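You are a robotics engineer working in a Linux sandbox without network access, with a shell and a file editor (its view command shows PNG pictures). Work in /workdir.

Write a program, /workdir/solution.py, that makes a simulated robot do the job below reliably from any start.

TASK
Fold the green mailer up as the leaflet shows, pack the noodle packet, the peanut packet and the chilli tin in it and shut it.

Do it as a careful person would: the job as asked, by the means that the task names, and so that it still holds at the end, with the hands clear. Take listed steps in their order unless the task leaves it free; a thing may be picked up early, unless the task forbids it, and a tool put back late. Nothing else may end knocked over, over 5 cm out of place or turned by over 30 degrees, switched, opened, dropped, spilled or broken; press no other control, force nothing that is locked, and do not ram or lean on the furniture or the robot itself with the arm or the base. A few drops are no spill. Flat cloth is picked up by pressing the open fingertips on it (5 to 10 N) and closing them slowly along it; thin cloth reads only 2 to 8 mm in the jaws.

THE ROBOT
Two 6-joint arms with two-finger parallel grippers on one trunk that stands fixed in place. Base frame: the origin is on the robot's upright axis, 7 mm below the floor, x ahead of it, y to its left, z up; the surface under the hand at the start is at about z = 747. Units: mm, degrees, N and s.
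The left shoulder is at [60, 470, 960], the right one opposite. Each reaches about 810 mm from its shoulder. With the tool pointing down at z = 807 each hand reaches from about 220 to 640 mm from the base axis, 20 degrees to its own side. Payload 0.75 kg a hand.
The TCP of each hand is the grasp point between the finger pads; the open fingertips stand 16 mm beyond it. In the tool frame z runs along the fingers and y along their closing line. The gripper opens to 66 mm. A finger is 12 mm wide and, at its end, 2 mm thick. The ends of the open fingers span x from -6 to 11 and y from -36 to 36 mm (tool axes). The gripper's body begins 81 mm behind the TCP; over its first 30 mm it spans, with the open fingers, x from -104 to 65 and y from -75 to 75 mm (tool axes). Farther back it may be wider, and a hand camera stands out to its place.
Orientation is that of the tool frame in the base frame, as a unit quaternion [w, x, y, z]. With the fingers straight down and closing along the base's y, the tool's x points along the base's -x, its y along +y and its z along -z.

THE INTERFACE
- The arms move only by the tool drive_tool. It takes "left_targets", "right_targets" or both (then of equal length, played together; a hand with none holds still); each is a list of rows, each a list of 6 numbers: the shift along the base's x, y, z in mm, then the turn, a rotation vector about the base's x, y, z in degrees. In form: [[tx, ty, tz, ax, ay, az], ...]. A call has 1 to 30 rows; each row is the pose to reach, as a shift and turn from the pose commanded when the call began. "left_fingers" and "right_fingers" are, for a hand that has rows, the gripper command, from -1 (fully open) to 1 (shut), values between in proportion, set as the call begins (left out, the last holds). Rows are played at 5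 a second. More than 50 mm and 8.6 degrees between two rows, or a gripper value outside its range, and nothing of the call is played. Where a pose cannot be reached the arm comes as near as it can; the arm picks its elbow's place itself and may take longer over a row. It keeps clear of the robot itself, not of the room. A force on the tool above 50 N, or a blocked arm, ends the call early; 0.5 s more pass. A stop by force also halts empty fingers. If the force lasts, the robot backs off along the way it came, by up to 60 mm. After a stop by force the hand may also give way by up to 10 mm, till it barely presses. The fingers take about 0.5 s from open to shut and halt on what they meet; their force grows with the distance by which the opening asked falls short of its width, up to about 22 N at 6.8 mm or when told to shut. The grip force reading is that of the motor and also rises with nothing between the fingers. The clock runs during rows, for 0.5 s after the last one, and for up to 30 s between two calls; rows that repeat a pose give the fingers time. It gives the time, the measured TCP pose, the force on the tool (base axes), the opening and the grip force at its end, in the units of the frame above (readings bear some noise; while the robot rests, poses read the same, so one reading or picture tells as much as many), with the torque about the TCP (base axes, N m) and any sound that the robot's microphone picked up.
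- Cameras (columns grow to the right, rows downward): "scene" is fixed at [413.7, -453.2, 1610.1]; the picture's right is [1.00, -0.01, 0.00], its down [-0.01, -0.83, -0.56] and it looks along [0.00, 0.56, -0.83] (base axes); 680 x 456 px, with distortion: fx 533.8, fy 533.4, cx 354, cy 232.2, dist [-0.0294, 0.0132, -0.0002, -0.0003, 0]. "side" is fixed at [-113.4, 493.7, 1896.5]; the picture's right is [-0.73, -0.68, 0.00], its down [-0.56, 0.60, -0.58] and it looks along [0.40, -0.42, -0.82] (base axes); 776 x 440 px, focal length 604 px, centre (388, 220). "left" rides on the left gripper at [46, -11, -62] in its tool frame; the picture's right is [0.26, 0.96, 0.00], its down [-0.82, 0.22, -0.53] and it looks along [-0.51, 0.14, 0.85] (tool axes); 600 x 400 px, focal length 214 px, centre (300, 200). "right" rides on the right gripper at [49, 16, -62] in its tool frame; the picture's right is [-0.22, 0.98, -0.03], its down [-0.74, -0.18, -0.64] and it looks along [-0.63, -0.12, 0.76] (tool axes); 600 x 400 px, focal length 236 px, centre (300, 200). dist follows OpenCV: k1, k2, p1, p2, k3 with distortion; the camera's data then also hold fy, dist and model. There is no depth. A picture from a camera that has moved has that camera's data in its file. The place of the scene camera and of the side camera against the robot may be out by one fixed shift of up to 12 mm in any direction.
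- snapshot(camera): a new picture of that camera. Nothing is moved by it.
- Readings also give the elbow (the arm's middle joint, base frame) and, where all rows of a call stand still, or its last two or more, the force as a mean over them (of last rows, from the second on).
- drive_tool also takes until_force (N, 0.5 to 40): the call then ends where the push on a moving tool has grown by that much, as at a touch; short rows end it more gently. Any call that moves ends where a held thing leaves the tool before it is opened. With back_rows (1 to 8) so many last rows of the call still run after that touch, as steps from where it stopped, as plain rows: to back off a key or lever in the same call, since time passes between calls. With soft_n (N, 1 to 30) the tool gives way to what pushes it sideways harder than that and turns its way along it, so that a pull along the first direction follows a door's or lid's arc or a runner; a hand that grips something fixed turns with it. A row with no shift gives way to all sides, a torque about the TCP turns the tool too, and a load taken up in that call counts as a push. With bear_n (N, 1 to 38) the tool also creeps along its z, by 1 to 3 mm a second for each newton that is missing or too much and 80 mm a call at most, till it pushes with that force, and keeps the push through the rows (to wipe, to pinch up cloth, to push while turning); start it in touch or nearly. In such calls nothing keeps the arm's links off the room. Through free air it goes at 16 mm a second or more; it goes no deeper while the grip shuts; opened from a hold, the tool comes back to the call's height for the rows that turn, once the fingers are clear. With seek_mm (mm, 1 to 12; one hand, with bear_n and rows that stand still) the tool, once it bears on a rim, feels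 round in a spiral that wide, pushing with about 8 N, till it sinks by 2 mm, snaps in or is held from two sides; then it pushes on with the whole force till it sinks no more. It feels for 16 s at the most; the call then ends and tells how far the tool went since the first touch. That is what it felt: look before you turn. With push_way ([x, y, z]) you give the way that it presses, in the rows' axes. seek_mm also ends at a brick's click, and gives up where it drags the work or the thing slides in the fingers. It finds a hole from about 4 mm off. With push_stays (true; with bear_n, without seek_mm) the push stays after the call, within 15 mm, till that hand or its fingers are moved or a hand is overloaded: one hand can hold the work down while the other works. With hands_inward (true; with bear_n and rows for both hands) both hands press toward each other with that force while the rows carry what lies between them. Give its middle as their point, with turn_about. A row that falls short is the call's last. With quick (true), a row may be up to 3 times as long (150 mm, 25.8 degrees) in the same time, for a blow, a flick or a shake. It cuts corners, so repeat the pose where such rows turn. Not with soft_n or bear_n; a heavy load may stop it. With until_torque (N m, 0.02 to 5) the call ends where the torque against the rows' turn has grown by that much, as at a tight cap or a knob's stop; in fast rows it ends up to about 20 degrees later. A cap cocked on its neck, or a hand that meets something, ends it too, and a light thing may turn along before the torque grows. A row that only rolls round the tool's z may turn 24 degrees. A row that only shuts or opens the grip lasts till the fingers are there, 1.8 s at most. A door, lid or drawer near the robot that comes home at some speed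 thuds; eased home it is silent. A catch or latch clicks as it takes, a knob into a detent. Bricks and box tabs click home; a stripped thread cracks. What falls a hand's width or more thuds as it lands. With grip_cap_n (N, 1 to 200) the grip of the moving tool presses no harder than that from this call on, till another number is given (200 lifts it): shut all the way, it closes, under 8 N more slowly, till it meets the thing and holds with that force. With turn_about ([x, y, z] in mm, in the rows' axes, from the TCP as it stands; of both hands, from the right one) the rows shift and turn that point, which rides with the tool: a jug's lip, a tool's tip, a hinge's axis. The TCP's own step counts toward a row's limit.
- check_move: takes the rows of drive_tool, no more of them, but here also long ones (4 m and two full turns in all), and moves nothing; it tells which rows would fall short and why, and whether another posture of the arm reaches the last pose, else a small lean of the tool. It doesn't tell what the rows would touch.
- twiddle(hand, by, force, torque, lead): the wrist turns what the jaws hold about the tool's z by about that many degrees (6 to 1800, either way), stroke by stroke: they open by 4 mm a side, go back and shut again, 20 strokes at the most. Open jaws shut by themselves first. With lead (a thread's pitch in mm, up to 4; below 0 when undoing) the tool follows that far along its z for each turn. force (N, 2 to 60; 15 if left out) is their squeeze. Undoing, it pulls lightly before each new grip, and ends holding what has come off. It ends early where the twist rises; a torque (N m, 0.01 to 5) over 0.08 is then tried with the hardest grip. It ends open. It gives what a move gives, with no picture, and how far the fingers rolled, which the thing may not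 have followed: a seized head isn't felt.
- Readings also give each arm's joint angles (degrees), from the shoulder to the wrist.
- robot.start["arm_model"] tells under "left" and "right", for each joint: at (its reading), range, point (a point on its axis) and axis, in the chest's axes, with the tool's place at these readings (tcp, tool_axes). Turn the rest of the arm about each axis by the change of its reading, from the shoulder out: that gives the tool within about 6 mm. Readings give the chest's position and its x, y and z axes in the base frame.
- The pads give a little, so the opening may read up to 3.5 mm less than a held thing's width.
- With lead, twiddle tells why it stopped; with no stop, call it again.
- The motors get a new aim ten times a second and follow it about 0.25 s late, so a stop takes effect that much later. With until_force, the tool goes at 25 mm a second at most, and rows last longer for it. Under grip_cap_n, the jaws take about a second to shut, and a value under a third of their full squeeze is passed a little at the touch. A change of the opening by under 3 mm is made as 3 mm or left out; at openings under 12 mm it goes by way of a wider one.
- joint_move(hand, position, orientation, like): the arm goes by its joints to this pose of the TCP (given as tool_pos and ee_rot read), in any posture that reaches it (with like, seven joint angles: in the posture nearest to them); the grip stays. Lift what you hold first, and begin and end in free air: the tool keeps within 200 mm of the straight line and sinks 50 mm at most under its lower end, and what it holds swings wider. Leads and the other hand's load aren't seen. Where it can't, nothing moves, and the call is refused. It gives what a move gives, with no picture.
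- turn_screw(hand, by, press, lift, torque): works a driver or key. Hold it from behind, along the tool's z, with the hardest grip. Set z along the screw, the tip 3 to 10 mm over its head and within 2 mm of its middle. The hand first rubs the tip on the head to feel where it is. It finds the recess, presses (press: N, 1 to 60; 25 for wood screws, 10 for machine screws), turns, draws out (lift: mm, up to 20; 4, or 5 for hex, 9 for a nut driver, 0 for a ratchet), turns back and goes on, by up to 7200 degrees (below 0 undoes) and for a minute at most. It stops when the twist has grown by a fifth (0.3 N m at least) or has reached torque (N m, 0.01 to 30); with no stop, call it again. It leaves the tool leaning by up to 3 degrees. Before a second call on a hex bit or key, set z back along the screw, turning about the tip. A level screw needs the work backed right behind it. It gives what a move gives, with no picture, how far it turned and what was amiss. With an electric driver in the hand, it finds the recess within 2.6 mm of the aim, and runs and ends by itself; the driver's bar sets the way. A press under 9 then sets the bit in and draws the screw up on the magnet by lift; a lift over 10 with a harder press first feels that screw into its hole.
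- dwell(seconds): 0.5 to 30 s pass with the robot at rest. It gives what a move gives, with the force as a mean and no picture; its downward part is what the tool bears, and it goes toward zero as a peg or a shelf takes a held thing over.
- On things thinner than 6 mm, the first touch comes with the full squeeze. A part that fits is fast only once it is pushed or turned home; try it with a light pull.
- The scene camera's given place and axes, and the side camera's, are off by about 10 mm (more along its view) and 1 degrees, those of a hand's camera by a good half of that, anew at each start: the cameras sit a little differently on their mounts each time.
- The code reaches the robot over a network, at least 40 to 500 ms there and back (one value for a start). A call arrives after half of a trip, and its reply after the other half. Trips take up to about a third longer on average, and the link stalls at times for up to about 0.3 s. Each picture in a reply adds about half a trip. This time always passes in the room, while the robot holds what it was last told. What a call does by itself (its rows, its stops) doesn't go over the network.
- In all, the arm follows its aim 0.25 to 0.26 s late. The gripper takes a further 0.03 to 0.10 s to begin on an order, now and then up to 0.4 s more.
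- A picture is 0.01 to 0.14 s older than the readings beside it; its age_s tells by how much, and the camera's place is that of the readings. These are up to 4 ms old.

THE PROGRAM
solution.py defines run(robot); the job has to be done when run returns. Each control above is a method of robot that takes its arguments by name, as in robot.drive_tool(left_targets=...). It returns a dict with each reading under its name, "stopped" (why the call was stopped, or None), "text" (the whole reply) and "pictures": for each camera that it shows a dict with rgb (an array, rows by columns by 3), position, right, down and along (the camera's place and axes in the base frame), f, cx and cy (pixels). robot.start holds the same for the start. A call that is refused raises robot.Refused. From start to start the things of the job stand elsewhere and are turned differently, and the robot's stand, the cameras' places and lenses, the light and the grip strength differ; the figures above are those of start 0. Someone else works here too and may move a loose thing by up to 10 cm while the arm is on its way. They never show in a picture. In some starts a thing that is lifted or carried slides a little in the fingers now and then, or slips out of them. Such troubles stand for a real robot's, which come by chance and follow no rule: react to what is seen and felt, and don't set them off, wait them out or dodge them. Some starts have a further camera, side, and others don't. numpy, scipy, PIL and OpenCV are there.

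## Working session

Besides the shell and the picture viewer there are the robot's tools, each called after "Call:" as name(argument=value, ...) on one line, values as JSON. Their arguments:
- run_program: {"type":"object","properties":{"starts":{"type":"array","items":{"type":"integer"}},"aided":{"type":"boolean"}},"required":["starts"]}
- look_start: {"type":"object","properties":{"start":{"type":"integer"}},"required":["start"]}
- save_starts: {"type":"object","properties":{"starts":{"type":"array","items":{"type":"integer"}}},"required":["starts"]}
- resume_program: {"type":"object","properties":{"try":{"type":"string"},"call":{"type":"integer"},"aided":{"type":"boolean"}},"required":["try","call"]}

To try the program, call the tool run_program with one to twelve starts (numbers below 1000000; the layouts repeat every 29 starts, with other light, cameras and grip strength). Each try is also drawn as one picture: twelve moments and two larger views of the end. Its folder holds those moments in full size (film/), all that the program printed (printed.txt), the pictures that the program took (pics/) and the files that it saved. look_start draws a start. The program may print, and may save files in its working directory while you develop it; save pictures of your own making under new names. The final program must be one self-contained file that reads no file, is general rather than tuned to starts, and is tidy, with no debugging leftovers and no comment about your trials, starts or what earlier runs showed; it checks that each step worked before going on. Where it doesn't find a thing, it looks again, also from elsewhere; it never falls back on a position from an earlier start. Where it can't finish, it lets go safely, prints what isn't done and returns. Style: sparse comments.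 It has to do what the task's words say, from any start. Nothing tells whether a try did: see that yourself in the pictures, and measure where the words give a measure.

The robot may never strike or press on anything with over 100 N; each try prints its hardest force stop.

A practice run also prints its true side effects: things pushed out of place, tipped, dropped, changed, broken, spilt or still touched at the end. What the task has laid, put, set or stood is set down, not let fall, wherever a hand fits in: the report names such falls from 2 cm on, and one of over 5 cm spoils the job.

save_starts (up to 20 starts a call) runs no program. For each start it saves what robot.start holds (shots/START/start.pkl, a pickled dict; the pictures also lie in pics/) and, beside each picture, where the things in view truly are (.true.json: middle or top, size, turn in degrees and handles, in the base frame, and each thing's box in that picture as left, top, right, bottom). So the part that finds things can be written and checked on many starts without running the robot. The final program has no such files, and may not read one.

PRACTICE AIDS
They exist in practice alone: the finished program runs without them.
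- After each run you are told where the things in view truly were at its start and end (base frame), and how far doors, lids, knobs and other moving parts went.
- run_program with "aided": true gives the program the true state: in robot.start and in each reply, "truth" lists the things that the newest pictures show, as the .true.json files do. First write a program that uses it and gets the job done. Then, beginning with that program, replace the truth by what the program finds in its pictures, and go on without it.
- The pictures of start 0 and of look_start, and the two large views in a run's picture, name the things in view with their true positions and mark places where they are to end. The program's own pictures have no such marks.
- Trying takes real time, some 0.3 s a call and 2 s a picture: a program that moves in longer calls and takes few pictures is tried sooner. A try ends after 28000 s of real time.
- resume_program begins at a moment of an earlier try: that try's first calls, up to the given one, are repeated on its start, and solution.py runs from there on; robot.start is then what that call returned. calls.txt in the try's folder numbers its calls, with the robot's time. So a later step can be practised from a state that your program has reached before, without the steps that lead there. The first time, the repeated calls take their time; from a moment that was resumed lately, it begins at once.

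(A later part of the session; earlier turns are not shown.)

```bash
cd /workdir && wc -l src/* && cat src/5_cell.py
```

```text
  327 src/1_arms.py
  143 src/2_model.py
  322 src/3_sight.py
  316 src/4_moves.py
  262 src/5_cell.py
  462 src/6_job.py
 1832 total
# ---------------------------------------------------------------- looking and getting about

def key_poses(moves):
    """A few poses that stand for the moves, as arrays."""
    kept = moves[0].poses[:1]
    for move in moves:
        for pose in move.poses:
            if norm(pose.p - kept[-1].p) + 2 * norm(logm(pose.R.T @ kept[-1].R)) > (4 if pose is move.poses[-1] else 24):
                kept += between(kept[-1], pose, 60, 16)
    return Pose(np.array([pose.p for pose in kept]), np.array([pose.R for pose in kept]))


class Cell(Body):
    """The robot with what it has seen on the table."""

    def __init__(self, robot):
        super().__init__(robot)
        self.cameras = {name: Camera(self.arms.get(name)) for name in robot.start["pictures"]}
        self.first = {name: View(self.cameras[name], data) for name, data in robot.start["pictures"].items()}
        self.fixed = [name for name in self.cameras if name not in self.arms]
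        self.mailer = None
        self.table = None
        self.blocks = {"platform": PLATFORM, "mast": MAST}
        self.margin = 45
        self.rng = np.random.default_rng(0)

    def snapshot(self, name):
        return self.robot.snapshot(camera=name)["pictures"][name]

    def view(self, name):
        view = View(self.cameras[name], self.snapshot(name))
        for arm in self.arms.values():
            if arm.side != name:
                view.hide(*arm.balls(arm.q))
        return view

    def gauge(self, side):
        """A function of postures that gives the arm's balls and their gaps to table, other arm, card and things."""
        arm, other, card = self.arms[side], self.arms[OTHER[side]], self.mailer.cloud()
        raised, (others, sizes) = cKDTree(card[card[:, 2] > self.mailer["z"] + 6]), other.balls(other.q)

        def gaps(q, width=None):
            middles, radii = arm.balls(q, width)
            distances = [np.minimum(middles[..., 2] - self.mailer["z"] - CLUTTER, -SPACE.distance(middles)),
                         (cdist(middles.reshape(-1, 3), others) - sizes).min(1).reshape(middles.shape[:-1]),
                         raised.query(middles, distance_upper_bound=120)[0].clip(0, 120) - CARD]
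            return middles, np.stack(distances + [b.distance(middles) for b in self.blocks.values()], -1) - radii[:, None]
        return gaps

    def waypoint(self, arm, ends):
        """A random posture: one of the ends drawn back, or a scattered mix of both."""
        if self.rng.random() < 0.4:
            q = ends[self.rng.integers(2)]
            p, R, _ = arm.tip_at(q)
            away = self.rng.random(3) ** 2 @ [250 * Z, -120 * R[:, 2], 150 * SIGN[arm.side] * Y]
            q = min(arm.postures(p + away, R), key=lambda near: norm(near - q))
        else:
            shares = self.rng.uniform(-0.5, 1.5, 2).clip(0, 1).repeat(3)
            q = ends[0] + shares * (ends[1] - ends[0]) + self.rng.normal(size=6) * self.rng.uniform(3, 35)
        q = q.clip(arm.chain.low + 8, arm.chain.high - 8)
        x, y, z = arm.chain.fk(q)[0]
        return q if 120 < x < 720 and abs(y) < 580 and z < 1200 and q[2] < 160 else self.waypoint(arm, ends)

    def route(self, side, goal, direct=True):
        """Postures that lead to the goal clear of everything; near either end its own gaps are enough."""
        arm, gaps = self.arms[side], self.gauge(side)
        ends = [gaps(q) for q in (arm.q, goal)]

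        def advance(a, b):
            q = np.linspace(a, b, int(np.abs(b - a) @ [0.5, 0.5, 0.4, 0.2, 0.2, 0.1]) + 3)
            middles, gap = gaps(q)
            need = np.min([g - 4 + 0.2 * norm(middles - m)[..., None] for m, g in ends], 0)
            free = (gap >= np.minimum(need, self.margin)).all((1, 2))
            return b if free.all() else q[int(0.7 * free.argmin())]

        def shortened(path):
            if len(path) == 1:
                return []
            k = next(k for k in range(len(path) - 1, 0, -1) if k == 1 or advance(path[0], path[k]) is path[k])
            return [path[k]] + shortened(path[k:])

        if direct and advance(arm.q, goal) is goal:
            return [goal]
        trees, found = ([[arm.q]], [[goal]]), []
        for i in range(600):
            target, paths = self.waypoint(arm, (arm.q, goal)), {}
            for k in (i % 2, 1 - i % 2):
                paths[k] = min(trees[k], key=lambda path: norm(path[-1] - target))
                reached, target = target, advance(paths[k][-1], target)
                if norm(target - paths[k][-1]) > 3:
                    trees[k].append(paths[k] + [target])
            if reached is target:
                path = paths[0] + [target] + paths[1][::-1]
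                found.append(shortened(path) if direct else path[1:2] + shortened(path[1:]))
            if found and i > 40:
                return min(found, key=lambda path: np.sum(norm(np.diff([arm.q] + path, axis=0)) + 40))
        raise Stuck(f"the {side} arm has no free way")

    def travel(self, side, goal, tries=3):
        arm = self.arms[side]
        try:
            stops = self.route(side, goal, tries == 3)
            while stops:
                tips = arm.chain.fk(np.linspace(arm.q_aim, stops[0], 9))[0]
                if norm(tips - np.linspace(tips[0], tips[-1], 9)).max() > 130 or tips[:, 2].min() < tips[::8, 2].min() - 25:
                    stops.insert(0, (arm.q_aim + stops[0]) / 2)
                else:
                    self.swing(side, stops.pop(0))
        except Stuck:
            if tries == 1:
                raise
            self.travel(side, goal, tries - 1)

    def park(self, side):
        q = self.arms[side].postures(np.array([340, 440 * SIGN[side], 960]), ori(0, 0, 0))
        q = q[np.abs(q[:, 3]).argmin()]
        if norm(q - self.arms[side].q) > 5:
            self.travel(side, q)

    def viewpoints(self, side, target, heights, slant, aside=14, count=900):
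        """Free postures in which a hand's camera has the target in the part of its picture beside the fingers."""
        arm, view = self.arms[side], self.first[side]
        tip = arm.tip_at(view.q)
        at = target + np.c_[self.rng.uniform(-slant, slant, (count, 2)), np.ones(count)] * self.rng.uniform(*heights, (count, 1))
        along = unit(target - at)
        right = unit(np.cross(self.rng.normal(size=(count, 3)), along))
        R = np.stack([right, np.cross(along, right), along], 2) @ rot(X, -aside) @ view.R.T @ tip.R
        q, room = arm.ease((at + R @ tip.R.T @ (tip.p - view.p))[:, None], R[:, None])
        q = q[(room > 12) & (R[:, 2, 2] < -0.35), 0]
        middles, gaps = self.gauge(side)(q)
        p, R = arm.chain.fk(q)[:2]
        lens = (p + R @ arm.lens)[:, None]
        behind_arm = np.sum(unit(middles[:, -9:] - lens) * unit(target - lens), 2).max(1) > cos(55)
        return q[(gaps.min((1, 2)) > self.margin) & ~behind_arm]

    def telling_postures(self, side, count):
        """The postures whose pictures of the blank tell most about an arm's joint offsets."""
        arm, view = self.arms[side], self.first[side]
        middle = self.mailer.to_base(touch((50, 20 * SIGN[side], 0), np.eye(3))).p
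        postures = self.viewpoints(side, middle, (140, 300), 0.8)
        p, R, points, axes = arm.chain.fk(postures + arm.offset)
        lens, own = (p + R @ arm.lens)[:, None], np.swapaxes(R, 1, 2)
        blank = np.broadcast_to(self.mailer.twists()[:4], (len(p), 4, 6))
        T = np.concatenate([twist(axes, points), slide(own), twist(own, lens), blank], 1)
        blur = (norm(lens - middle)[..., None] / 220) ** 1.5
        J = np.concatenate([T[..., :3] / 0.003, (T[..., 3:] + np.cross(T[..., :3], lens)) / blur], 2)
        gains, known, chosen = J @ np.swapaxes(J, 1, 2), np.diag(np.r_[view.camera.spread, 9, 9, 9, 2] ** -2.0), []
        for _ in range(min(count, len(p))):
            worth = np.linalg.slogdet(known + gains)[1]
            worth[chosen] = -np.inf
            chosen.append(worth.argmax())
            known = known + gains[chosen[-1]]
        return list(postures[chosen])

    def first_sight(self, views):
        """Finds the blank, the leaflet and the board, and corrects the cameras roughly."""
        fixed = [view for view in views if not view.camera.arm]
        self.mailer = find_blank(fixed, TABLE) or find_blank(views, TABLE) or self.mailer
        if not self.mailer:
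            raise Stuck("the mailer is not in sight")
        frames = self.mailer.frames()
        for view in views:
            def cover(offset):
                view.camera.fix[:6] = offset
                view.place()
                return view.cover(*frames)
            if view.camera.arm:
                cover(climb(cover, view.camera.fix[:6].copy(), [0, 0, 0, 4, 4, 4], 3))
        self.adjust(views, (20, 12, 8, 5, 3, 3))

    def adjust(self, views, reaches):
        spread = np.r_[30, 30, 8, 5, np.zeros(len(STATE) - 4)]
        agree = fit(views, self.mailer, spread, reaches, self.cameras.values())[0]
        wide = [view for view in views if view.p[2] > self.mailer["z"] + 300]
        for name, find in (("leaflet", find_leaflet), ("board", find_board)):
            block = find(wide, self.mailer["z"] - CARD / 2)
            if block:
                self.blocks[name] = block
        return agree

    def calibrate(self):
        """Learns the errors of arms and cameras from pictures of the flat blank."""
        views = list(self.first.values())
        self.first_sight(views)
        self.park("left")
        for _ in range(3):
            for side in ("right", "left"):
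                arm, postures = self.arms[side], self.telling_postures(side, 8)
                while postures:
                    postures.sort(key=lambda q: norm(q - arm.q))
                    self.travel(side, postures.pop(0))
                    views.append(self.view(side))
                self.park(side)
            before = self.mailer.cloud()
            last = self.look()
            if norm(self.mailer.cloud() - before).max() < 4:
                break
            views = last
        if np.median(self.adjust(views + last, (30, 20, 12, 8, 5, 3, 3))) < 60 or not {"leaflet", "board"} <= set(self.blocks):
            raise Stuck("the cameras do not show the table well enough")
        self.seek(GOODS, GOODS)
        self.survey()

    def survey(self):
        """Notes how near the table surely comes, from the board on it and the blank, which may jut over its edge."""
        board, y = self.blocks["board"], np.arange(-900, 901, 30)
        corners = oblong(*2 * board.half[:2]) @ board.R[:2, :2].T + board.middle[:2]
        lying = np.vstack([self.mailer.cloud()[:, :2] + (30, 0), corners - (10, 0)])
        self.table = y, (lying[:, :1] + 0.1 * np.abs(lying[:, 1:] - y)).min(0)
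        self.margin = 22

    def overhang(self, points):
        return np.interp(points[..., 1], *self.table) - points[..., 0]

    def step_back(self, side):
        """Takes a hand to where it sees the mailer well and hides little of it."""
        arm, middle = self.arms[side], self.mailer.state[:3] + 50 * Z
        postures = self.viewpoints(side, middle, (220, 320), 1.1)
        balls, cost = arm.balls(postures)[0] - middle, norm(postures - arm.q)
        for name in self.fixed:
            cost += 2 * (220 - norm(np.cross(balls, unit(self.first[name].p - middle))).min(1)).clip(0)
        self.travel(side, postures[cost.argmin()]) if len(postures) else self.park(side)

    def look(self, *creases):
        """Finds the mailer again, and measures the named creases and the walls that still spring."""
        high = [side for side, arm in self.arms.items() if arm.pose().p[2] > self.mailer["z"] + 150]
        views = [self.view(name) for name in self.fixed + high]
        seen, share, doubt = locate(views, self.mailer, creases)
        if doubt > 1 or share < 0.75:
            views += [self.view(side) for side in SIGN if side not in high]
            seen, share, _ = locate(views, self.mailer, creases)
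        for enough in (0.72, 0.62, 0.55):
            if share < enough:
                seen, share = max((seen, share), locate(views, self.mailer, creases, self.rng)[:2], key=lambda k: k[1])
        if share < 0.5:
            raise Stuck("the mailer does not look as it should")
        self.mailer.state[:] = seen.state
        return views

    def spot(self, view, good, middle, reach, least):
        """Looks for a good on the table, the board and the mailer's floor, and notes where it is."""
        grid = np.insert(level_grid(middle[:2] - reach, middle[:2] + reach, 2), 2, self.mailer["z"] - CARD / 2, 2)
        grid[..., 2] += THICK + BOARD * (self.blocks["board"].distance(grid) < 0) + CARD * self.mailer.holds(grid)
        block, score = find_good(view, good, grid, 2)
        if score > least:
            self.blocks[good.name] = block

    def seek(self, needed, goods):
        """Looks for the goods with the left hand's camera, from above the board and on toward the mailer."""
        for good in goods:
            self.blocks.pop(good.name, None)
        for share in (0, 0, 1, 0.5, -0.4, 0, 1, 0.5):
            target = self.blocks["board"].middle * (1 - share) + self.mailer.state[:3] * share
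            postures = self.viewpoints("left", target, (210, 290), 0.45, 25)[:25]
            if len(postures):
                self.travel("left", postures[norm(postures - self.arms["left"].q).argmin()])
                view = self.view("left")
                for good in goods:
                    self.spot(view, good, target, 280, 0.8)
            if all(good.name in self.blocks for good in needed):
                return
        raise Stuck(f"the {next(good.name for good in needed if good.name not in self.blocks)} is not in sight")
```

```bash
cd /workdir && cat src/6_job.py
```

```text
# ---------------------------------------------------------------- the job

ROOM = 14


def apart(a, b):
    return norm((a - b) * [1, 1, 0, 2.5])


def placed(points, places):
    return points @ rot(Z, -places[..., 3]) + places[..., None, :3]


class Job(Cell):
    """One hand always holds the mailer while the other folds."""

    holder = None
    force = 0
    push = np.zeros(6)
    keep_clear = []

    def act(self, side, move):
        """Plays one move, while a hand that presses the blank down leans against its push."""
        arm, other = self.arms[side], self.arms[OTHER[side]]
        poses, hold = [arm.aim()], other.aim()
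        for pose in move.poses:
            pose = self.mailer.to_base(pose)
            poses += between(poses[-1], pose, min(move.step, 12 / max(0.1, unit(poses[-1].p - pose.p)[2])), 7)
        paths = {side: arm.follow(poses[1:])}
        if self.holder == other.side and other.width > 25:
            shares = [(-0.5 * pose.push[:3] * [1, 1, 0], pose.p - hold.p) for pose in poses[1:]]
            paths[other.side] = [(other.q_aim, self.push + np.r_[f, np.cross(lever, f) * Z]) for f, lever in shares]
        self.play(paths, {} if move.width is None else {side: move.width}, move.cap)
        if arm.width < move.least:
            raise Stuck("the fingers lost their hold")
        if norm(arm.pose().p - poses[-1].p) > 25:
            raise Stuck(f"the {side} hand was held off its way")

    def approach(self, side, moves):
        """Goes to where the moves begin, with the wrist in the posture that suits them all."""
        arm = self.arms[side]
        q, room = arm.ease(*self.mailer.to_base(key_poses(moves))[:2])
        self.travel(side, q[np.argmax(np.minimum(room, 15) - norm(q[:, 0] - arm.q) / 100), 0])

    def perform(self, side, moves, later=()):
        self.approach(side, [*moves, *later])
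        if not self.holder or not self.arms[self.holder].push.any():
            self.renew_hold()
            self.look()
        self.play_all(side, moves)

    def renew_hold(self):
        if self.holder:
            self.bear(self.holder, self.force)

    def grip(self, side):
        """Where a hand is on the mailer, turned as it was told to."""
        return self.mailer.from_base(Pose(self.arms[side].pose().p, self.arms[side].aim().R))

    def shift(self, side, ways, width=None, down=0):
        """Moves a hand from where it is, without turning it."""
        p, R, _ = self.grip(side)
        self.act(side, Move([touch(p + way, R, 0, -k * Z) for way, k in zip(ways, np.resize(down, len(ways)))], width))

    def bear(self, side, force):
        self.shift(side, np.zeros((4, 3)), down=np.linspace(-self.arms[side].push[2], force, 5)[1:])

    def let_go(self, side):
        arm = self.arms[side]
        self.bear(side, 0)
        if arm.width < 25:
            out = -62 * self.mailer.from_base(arm.pose()).R[:, 2]
            self.shift(side, [0 * Z, 0 * Z, out + 8 * Z, out + 25 * Z + 40 * SIGN[side] * V], 28)
        else:
            self.shift(side, [25 * Z])
        if self.holder == side:
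            self.holder = None

    def hold(self, side, moves, force):
        """Takes hold of the mailer, and only then frees the other hand."""
        def miss():
            return norm((self.grip(side).p - moves[-1].poses[-1].p) * [1, 1, 2])

        if moves and (self.holder != side or miss() > 10):
            if self.holder == side:
                self.let_go(side)
            self.perform(side, moves)
        elif self.holder == side and self.force == force:
            return
        self.bear(side, force)
        if self.holder == OTHER[side]:
            self.let_go(self.holder)
        self.holder, self.force, self.push = side, force, self.arms[side].push
        self.look()
        if moves and miss() > 14:
            raise Stuck(f"the {side} hand has no good hold")

    def strain(self, places, side, keys, width):
        """By place of the mailer, how much a hand lacks of room to its limits, to things and to the table's edge."""
        arm = self.arms[side]
        q, room = arm.ease(placed(keys.p, places), rot(Z, places[..., 3:]) @ keys.R)
        middles, radii = arm.balls(q[0], width)
        distances = [block.distance(middles) for block in self.blocks.values()]
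        distances.append(PLATFORM.distance(arm.balls(q[0] - arm.offset, width)[0]))  # as the robot itself reckons
        gaps = [room.max(0)] + [(distance - radii).min((-1, -2)) for distance in distances]
        over = np.where(middles[..., 2] < self.mailer["z"] + 10, self.overhang(middles), 0).max((-1, -2))
        return np.sum(np.clip([*(ROOM - np.array(gaps)), over], 0, None) ** 4, 0)

    def card_gap(self, places):
        edges = placed(self.mailer.local().cloud()[-len(EDGE_POINT) // 2::2], places)
        blocks = [*self.blocks.values(), self.blocks["board"]._replace(half=self.blocks["board"].half + 25 * Z)]
        gaps = [block.distance(edges) for block in blocks] + [norm(edges[..., :2] - p) - 65 for p in self.keep_clear]
        return np.min(gaps, (0, -1))

    def hardship(self, places, tasks):
        over = self.overhang(placed(PANELS["base"].outline, places)).max(-1)
        own = np.sum(np.clip([over, 2 * (9 - self.card_gap(places))], 0, None) ** 4, 0)
        return np.sqrt(own + sum(self.strain(places, *task) for task in tasks)) / 10

    def best_place(self, tasks, later):
        """The place for the mailer that leaves the hands most room."""
        now = self.mailer.state[:4]

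        def cost(places):
            total = self.hardship(places, tasks) + apart(places, now) / 150
            if self.pinched():
                p, R, _ = self.grip(self.holder)
                way = np.linspace(now, places, 5)[1:]
                total += np.sqrt(self.strain(way, self.holder, Pose(p[None], R[None]), 9)).mean(0) / 20
                total += (5 - self.card_gap(way).min(0)).clip(0)
            return total + sum(np.minimum(self.strain(places, *task) ** 0.25, 30) for task in later) / 6

        return breed(cost, now, [80, 80, 0, 30], self.rng)

    def pushes(self):
        """Ways of a fingertip against the free edges that lie on the table, and where they take the mailer."""
        local = self.mailer.local()
        (R, t), card = local.frames(), local.cloud()
        points, tree = turned(R[EDGE_PANEL], EDGE_POINT) + t[EDGE_PANEL], cKDTree(card * [1, 1, 0.3])
        free = (points[:, 2] < 1) & (tree.query(points + 16 * EDGE_OUT)[0] > 14)
        for along in (-16, 16):
            free &= tree.query(points + along * EDGE_ALONG - 3 * EDGE_OUT)[0] < 6.5
        points, inward = points[free][::2], -EDGE_OUT[free][::2]
        middle = card.mean(0) * [1, 1, 0]
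        spin = np.cross(points - middle, inward) / np.mean(norm(card[card[:, 2] < 1] - middle) ** 2)
        pace = 4 / norm(inward + np.cross(spin, points - middle))[:, None]
        places = [np.tile(self.mailer.state[:4], (len(points), 1))]
        for _ in range(30):
            shift = turned(rot(Z, places[-1][:, 3]), inward - np.cross(spin, middle))
            places.append(places[-1] + np.c_[shift, np.degrees(spin[:, 2])] * pace)
        return points, inward, np.stack(places, 1)

    def nudge(self, place):
        """Pushes the mailer toward a place with the shut fingertips; False if no push brings it nearer."""
        points, inward, places = self.pushes()
        gaps = self.card_gap(places)
        cost = apart(places, place) + 3 * np.maximum.accumulate((np.minimum(gaps[:, :1], 6) - gaps).clip(0), 1)
        gauges = {side: self.gauge(side) for side in SIGN}
        for i, k in zip(*np.unravel_index(np.argsort(cost, None), cost.shape)):
            if cost[i, k] > cost[i, 0] * 0.95 - 1:
                return False
            stage, gap, up = np.array([(0, 15, 70), (0, 15, 0), *[(n, 4, 0) for n in (*range(0, k, 4), k, k)],
                                       (k, 15, 3), (k, 15, 70)]).T
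            turns = rot(Z, places[i, stage, 3])
            way = turned(turns, points[i] - np.outer(gap, inward[i]) + np.outer(up, Z)) + places[i, stage, :3]
            for side in sorted(SIGN, key=lambda s: -SIGN[s] * (points[i, 1] - 60)):
                outward = atan2(*(way[0] - self.arms[side].chain.shoulder)[1::-1]) - self.mailer["yaw"]
                R = np.array([turns @ ori(outward, *angles) for angles in product((0, -20, 20, 36, -36), (0, 90, -90))])
                q, room = self.arms[side].ease(way, R)
                for wrist, n in np.argwhere(room > 6):
                    digs = self.arms[side].digs(q[wrist, n, 1], turns[0] @ inward[i])
                    if digs > 0.6:
                        continue
                    gap = gauges[side](q[wrist, n], 0)[1]
                    if gap[..., 3:].min() > 4 and gap[:3, :, 2].min() > 10 and self.overhang(way).max() < 0:
                        if gap[..., 1].min() < 100 or self.arms[OTHER[side]].pose().p[2] < place[2] + 150:
                            self.park(OTHER[side])
                        self.travel(side, q[wrist, n, 0])
                        forces = (1.5 * turns @ inward[i] - (3 - 1.5 * digs) * Z) * (up == 0)[:, None]
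                        poses = [self.mailer.from_base(touch(*pose, 0, f)) for *pose, f in zip(way, R[n], forces)]
                        self.act(side, Move(poses[:1] * 3 + poses, 0, step=18))
                        self.mailer.state[:4] = places[i, k]
                        return True

    def carry(self, place, sides):
        """Slides the mailer to a place by the wall that a hand pinches; the other hand may ride along."""
        now = self.mailer.state[:4]
        way = [Mailer(k) for k in (now, *np.linspace(now, place, int(apart(place, now) / 14) + 2))]
        grips = {side: touch(*self.grip(side)[:2], 0, -Z) for side in sides}
        self.play({side: self.arms[side].follow([at.to_base(grip) for at in way]) for side, grip in grips.items()})
        self.mailer.state[:4] = place
        self.renew_hold()

    def pinched(self):
        return self.holder and self.arms[self.holder].width < 25

    def make_room(self, *tasks, later=(), both=False):
        """Moves the mailer to where the hands can do the tasks, and if possible the later ones too."""
        tasks, later = ([(side, key_poses(moves), 54 if moves[0].width is None else moves[0].width) for side, moves in part] for part in (tasks, later))
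        now = self.mailer.state[:4]
        if self.hardship(now, tasks) < 4:
            return
        handle = pinch_lid(self.mailer["back"])
        if not self.pinched() and self.mailer["back"] > 35 and self.strain(now, "right", key_poses(handle), 44) < 12 ** 4:
            if self.hardship(now, tasks) < self.hardship(self.best_place(tasks, later), tasks) + 3:
                return
            self.hold("right", handle, 1)
        place = self.best_place(tasks, later)
        for count in range(12):
            if self.hardship(now, tasks) < self.hardship(place, tasks) + 3 + count / 2 or apart(now, place) < 5:
                return
            if self.pinched():
                self.carry(place, SIGN if both else [self.holder])
            else:
                if self.holder:
                    self.let_go(self.holder)
                if not self.nudge(place):
                    return
            self.look()

    def back_off(self, side):
        """Frees a hand after a mishap, and renews the other's hold."""
        with suppress(Stuck):
            self.shift(side, [-45 * self.grip(side).R[:, 2] + 10 * Z], 66)
        if self.holder == side:
            self.holder = None
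        with suppress(Stuck):
            self.renew_hold()

    def clear_hands(self):
        for side in sorted(SIGN, key=lambda s: s == self.holder):
            with suppress(Stuck):
                if self.arms[side].pose().p[2] < self.mailer["z"] + 150:
                    self.let_go(side)
            with suppress(Stuck):
                self.park(side)

    def review(self, side, *creases):
        """Looks at the creases with one hand drawn back or, if that is not enough, with both out of the way."""
        try:
            self.step_back(side)
            self.look(*creases)
        except Stuck:
            self.clear_hands()
            self.step_back(OTHER[side])
            self.look(*creases)

    def crease(self, fold, later=()):
        """Repeats a fold till its crease stays folded."""
        name, side, moves, grip, expected, least = fold
        for _ in range(4):
            try:
                pinch = grip[-1].width == 0
                force = 22 if grip is HOLD_EARS else 17 if pinch else 27
                if pinch and self.holder != OTHER[side]:
                    self.make_room((OTHER[side], grip))
                    self.hold(OTHER[side], grip, force)
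                self.make_room(*fold.tasks(self.mailer), later=later)
                self.hold(OTHER[side], grip, force)
                self.perform(side, moves(self.mailer))
                self.mailer[name] = expected
            except Stuck as mishap:
                print(f"folding the {name}: {mishap}")
                self.back_off(side)
            self.review(side, name)
            if self.mailer[name] >= least:
                return
        raise Stuck(f"the {name} does not stay folded")

    def creases(self, folds, ahead=()):
        for i, fold in enumerate(folds):
            mailer, later = Mailer(self.mailer.state), []
            for before, coming in zip([*folds, *ahead][i:i + 3], [*folds, *ahead][i + 1:]):
                mailer[before.name] = before.expected
                later += coming.tasks(mailer)
            self.crease(fold, later)

    def play_all(self, side, moves):
        for move in moves:
            self.act(side, move)

    def scoop(self, side, later):
        """Gets a finger under a flat side while the holding hand tips the mailer."""
        beside, under = under_side(side)
        self.perform(side, [beside], later)
        tipped = tip_up(self.holder, self.grip(self.holder))
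        self.act(self.holder, Move(tipped))
        try:
            self.act(side, under)
        finally:
            self.act(self.holder, Move(tipped[::-1]))
            self.renew_hold()
        self.mailer[side + " outer"] = 28
        self.look(side + " outer")
        if self.mailer[side + " outer"] < 12:
            raise Stuck("the side does not lie on the finger")

    def roll_side(self, side):
        """Rolls a side wall over the ears and pinches it shut."""
        mailer, other = self.mailer, OTHER[side]
        bent = mailer[side + " top"] + mailer[side + " inner"] > 50
        lift = raise_bent_side(side) if bent else under_side(side) + raise_side(side)
        finish = finish_roll(side) + seat_tabs(side)
        if side == "left" or self.holder != other:
            self.hold(other, *((HOLD_EARS, 22) if side == "left" else (pinch_wall(other), 12)))
        tipping = (other, [Move(tip_up(other, self.grip(other)), 9)])
        self.make_room((side, lift + finish), tipping)
        self.make_room((side, lift), tipping, later=[(side, finish)])
        if bent:
            self.perform(side, lift, finish)
        else:
            self.scoop(side, lift + finish)
            self.play_all(side, raise_side(side))
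        mailer.fold(side, {"outer": 90, "top": 67, "inner": 12, "back ear": 90, "front ear": 90})
        self.make_room((side, finish), (other, [Move([self.grip(other)], 9)]), both=True)
        self.play_all(side, finish_roll(side))
        for _ in range(3):
            if self.arms[side].width > 12:
                self.play_all(side, squeeze_side(side))
        if self.arms[side].width > 12:
            raise Stuck("the wall does not close")
        mailer.fold(side, {"top": 81, "inner": 99})
        mailer["back"] = mailer["front"] = 86 if side == "left" else 89

    def seat(self, side):
        for move in seat_tabs(side):
            if self.clicks < 2:
                self.act(side, move)
        self.bear(side, 0)
        self.shift(side, [0 * Z] * 2, 26)
        self.look()
        if self.clicks < 2:
            self.play_all(side, press_top(side))
        if self.clicks < 2:
            raise Stuck("the tabs did not click")
        self.play_all(side, regrip(side))

    def lock(self, side):
        self.clicks = 0
        for attempt in range(3):
            try:
                self.roll_side(side)
                self.seat(side)
                return self.hold(side, None, 12)
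            except Stuck as mishap:
                print(f"locking the {side} side: {mishap}")
                self.back_off(side)
                self.mailer.fold(side, {"outer": 55, "top": 50, "inner": 40})
                self.review(side, side + " outer", side + " top", side + " inner")
        raise Stuck(f"the {side} side does not lock")

    def best_grasp(self, good, block):
        """The grasp with room for arm and fingers that leans most nearly as the hand will in the mailer."""
        arm, gauge, berth = self.arms["left"], self.gauge("left"), BERTHS[good.name]
        ease, last = np.array([9, 20, 7, 9, 2.5]), arm.postures(*self.mailer.to_base(berth)[:2])

        def grasp(turn, lean, tilt, along, across):
            frame = block.R @ rot(Z, turn)
            offset = np.stack([along, across, np.abs(tilt) / 6 - 2], -1)
            return Pose(block.middle + turned(frame, offset), frame @ rot(X, tilt) @ ori(0, lean, 0))

        def cost(x):
            p, R, _ = grasp(*x.T)
            q, room = arm.ease(np.stack([p, p + 75 * Z], 1), np.stack([R, R], 1))
            lack = np.c_[10 - room.max(0), 6 - gauge(q[0], 2 * block.half[1] + 14)[1][..., 1:].min((1, 2))]
            off = np.c_[((x[:, 0] + 90) % 180 - 90) * (good is not TIN), x[:, 1:] - level[1:]]
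            swing = norm(q[room.argmax(0), range(len(x)), :1] - last).min(1)
            return norm(lack.clip(0) / 2.5) ** 2 + norm(off / ease) ** 2 + swing / 150

        level = np.array([0, -np.degrees(np.arcsin(berth.R[2, 0])), 0, 0, 0])
        spread = np.r_[60, ease[1:]] if good is TIN else ease
        found = np.array([breed(cost, level + [turn, 0, 0, 0, 0], spread, self.rng) for turn in (0, 180)])
        return grasp(*found[cost(found).argmin()])

    def fetch(self, good):
        """Takes a good, after a last look from just above it, and sets it down in the mailer."""
        arm, planned = self.arms["left"], self.blocks.pop(good.name)
        grasp, width = self.best_grasp(good, planned), 2 * planned.half[1]
        self.approach("left", pick_up(self.mailer.from_base(grasp), width))
        self.spot(self.view("left"), good, planned.middle, norm(planned.half) + 16, 0.42)
        seen = self.blocks.pop(good.name, None)
        if not seen or norm(seen.middle - planned.middle) > 10 or abs(seen.R[:, 0] @ planned.R[:, 1]) > sin(9):
            raise Stuck("it is no longer where it was")
        grasp = Pose(grasp.p + seen.middle - planned.middle, grasp.R)
        self.play_all("left", pick_up(self.mailer.from_base(grasp), width))
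        held, arm.carried = arm.width, np.array([(TIP[0] + k * (planned.half[0] - 20), 0, TIP[2], 26) for k in (-1, 1)])
        try:
            self.perform("left", set_down(BERTHS[good.name], held))
        except Stuck:
            if abs(arm.width - held) < 4:
                put_back = set_down(self.mailer.from_base(grasp), held)
                self.approach("left", put_back)
                self.play_all("left", put_back)
            raise
        finally:
            arm.carried = arm.carried[:0]

    def stow(self, goods):
        """Gets the first of the goods into the mailer, also after it was moved or has slipped."""
        good = goods[0]
        for attempt in range(6):
            self.shift("left", [0 * Z], 66)
            self.seek([good], goods)
            self.look()
            if attempt and self.mailer.holds(self.blocks[good.name].middle):
                return self.blocks.pop(good.name)
            try:
                return self.fetch(good)
            except Stuck as mishap:
                print(f"packing the {good.name}: {mishap}")
                self.shift("left", [0 * Z, 0 * Z, 60 * Z], max(self.arms["left"].width + 10, 30))
        raise Stuck(f"the {good.name} does not get into the mailer")

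    def pack(self):
        self.keep_clear = [self.blocks[good.name].middle[:2] for good in GOODS]
        self.make_room(*[("left", set_down(berth)) for berth in BERTHS.values()], ("right", FLAPS[0].grip))
        self.keep_clear = []
        self.let_go("right")
        self.park("right")
        for k in range(len(GOODS)):
            self.stow(GOODS[k:])

    def shut(self):
        self.make_room(("right", shut_lid(59)))
        if self.holder:
            self.let_go(self.holder)
        self.park("left")
        for _ in range(3):
            try:
                self.perform("right", shut_lid(self.mailer["tuck"]) if self.mailer["lid"] < 25 else press_lid())
            except Stuck as mishap:
                print(f"shutting the lid: {mishap}")
                self.back_off("right")
            self.mailer["lid"] = self.mailer["tuck"] = 90
            self.review("right", "lid", "tuck")
            if self.mailer["lid"] > 84:
                return
        raise Stuck("the lid does not stay shut")

    def steps(self):
        return [("finding the things", self.calibrate),
                ("raising the back wall", lambda: self.creases(WALLS[:2], WALLS[2:] + EARS)),
                ("raising the front wall", lambda: self.creases(WALLS[2:], EARS)),
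                ("folding the ears in", lambda: self.creases(EARS)),
                ("locking the left side", lambda: self.lock("left")),
                ("locking the right side", lambda: self.lock("right")),
                ("packing the goods", self.pack),
                ("folding the lid's flaps", lambda: self.creases(FLAPS)),
                ("shutting the lid", self.shut)]


def run(robot):
    job = Job(robot)
    steps = job.steps()
    try:
        while steps:
            steps[0][1]()
            steps.pop(0)
    except Stuck as reason:
        print(f"Stopped: {reason}. Not done: {', '.join(name for name, _ in steps)}.")
    if job.mailer:
        job.clear_hands()
```

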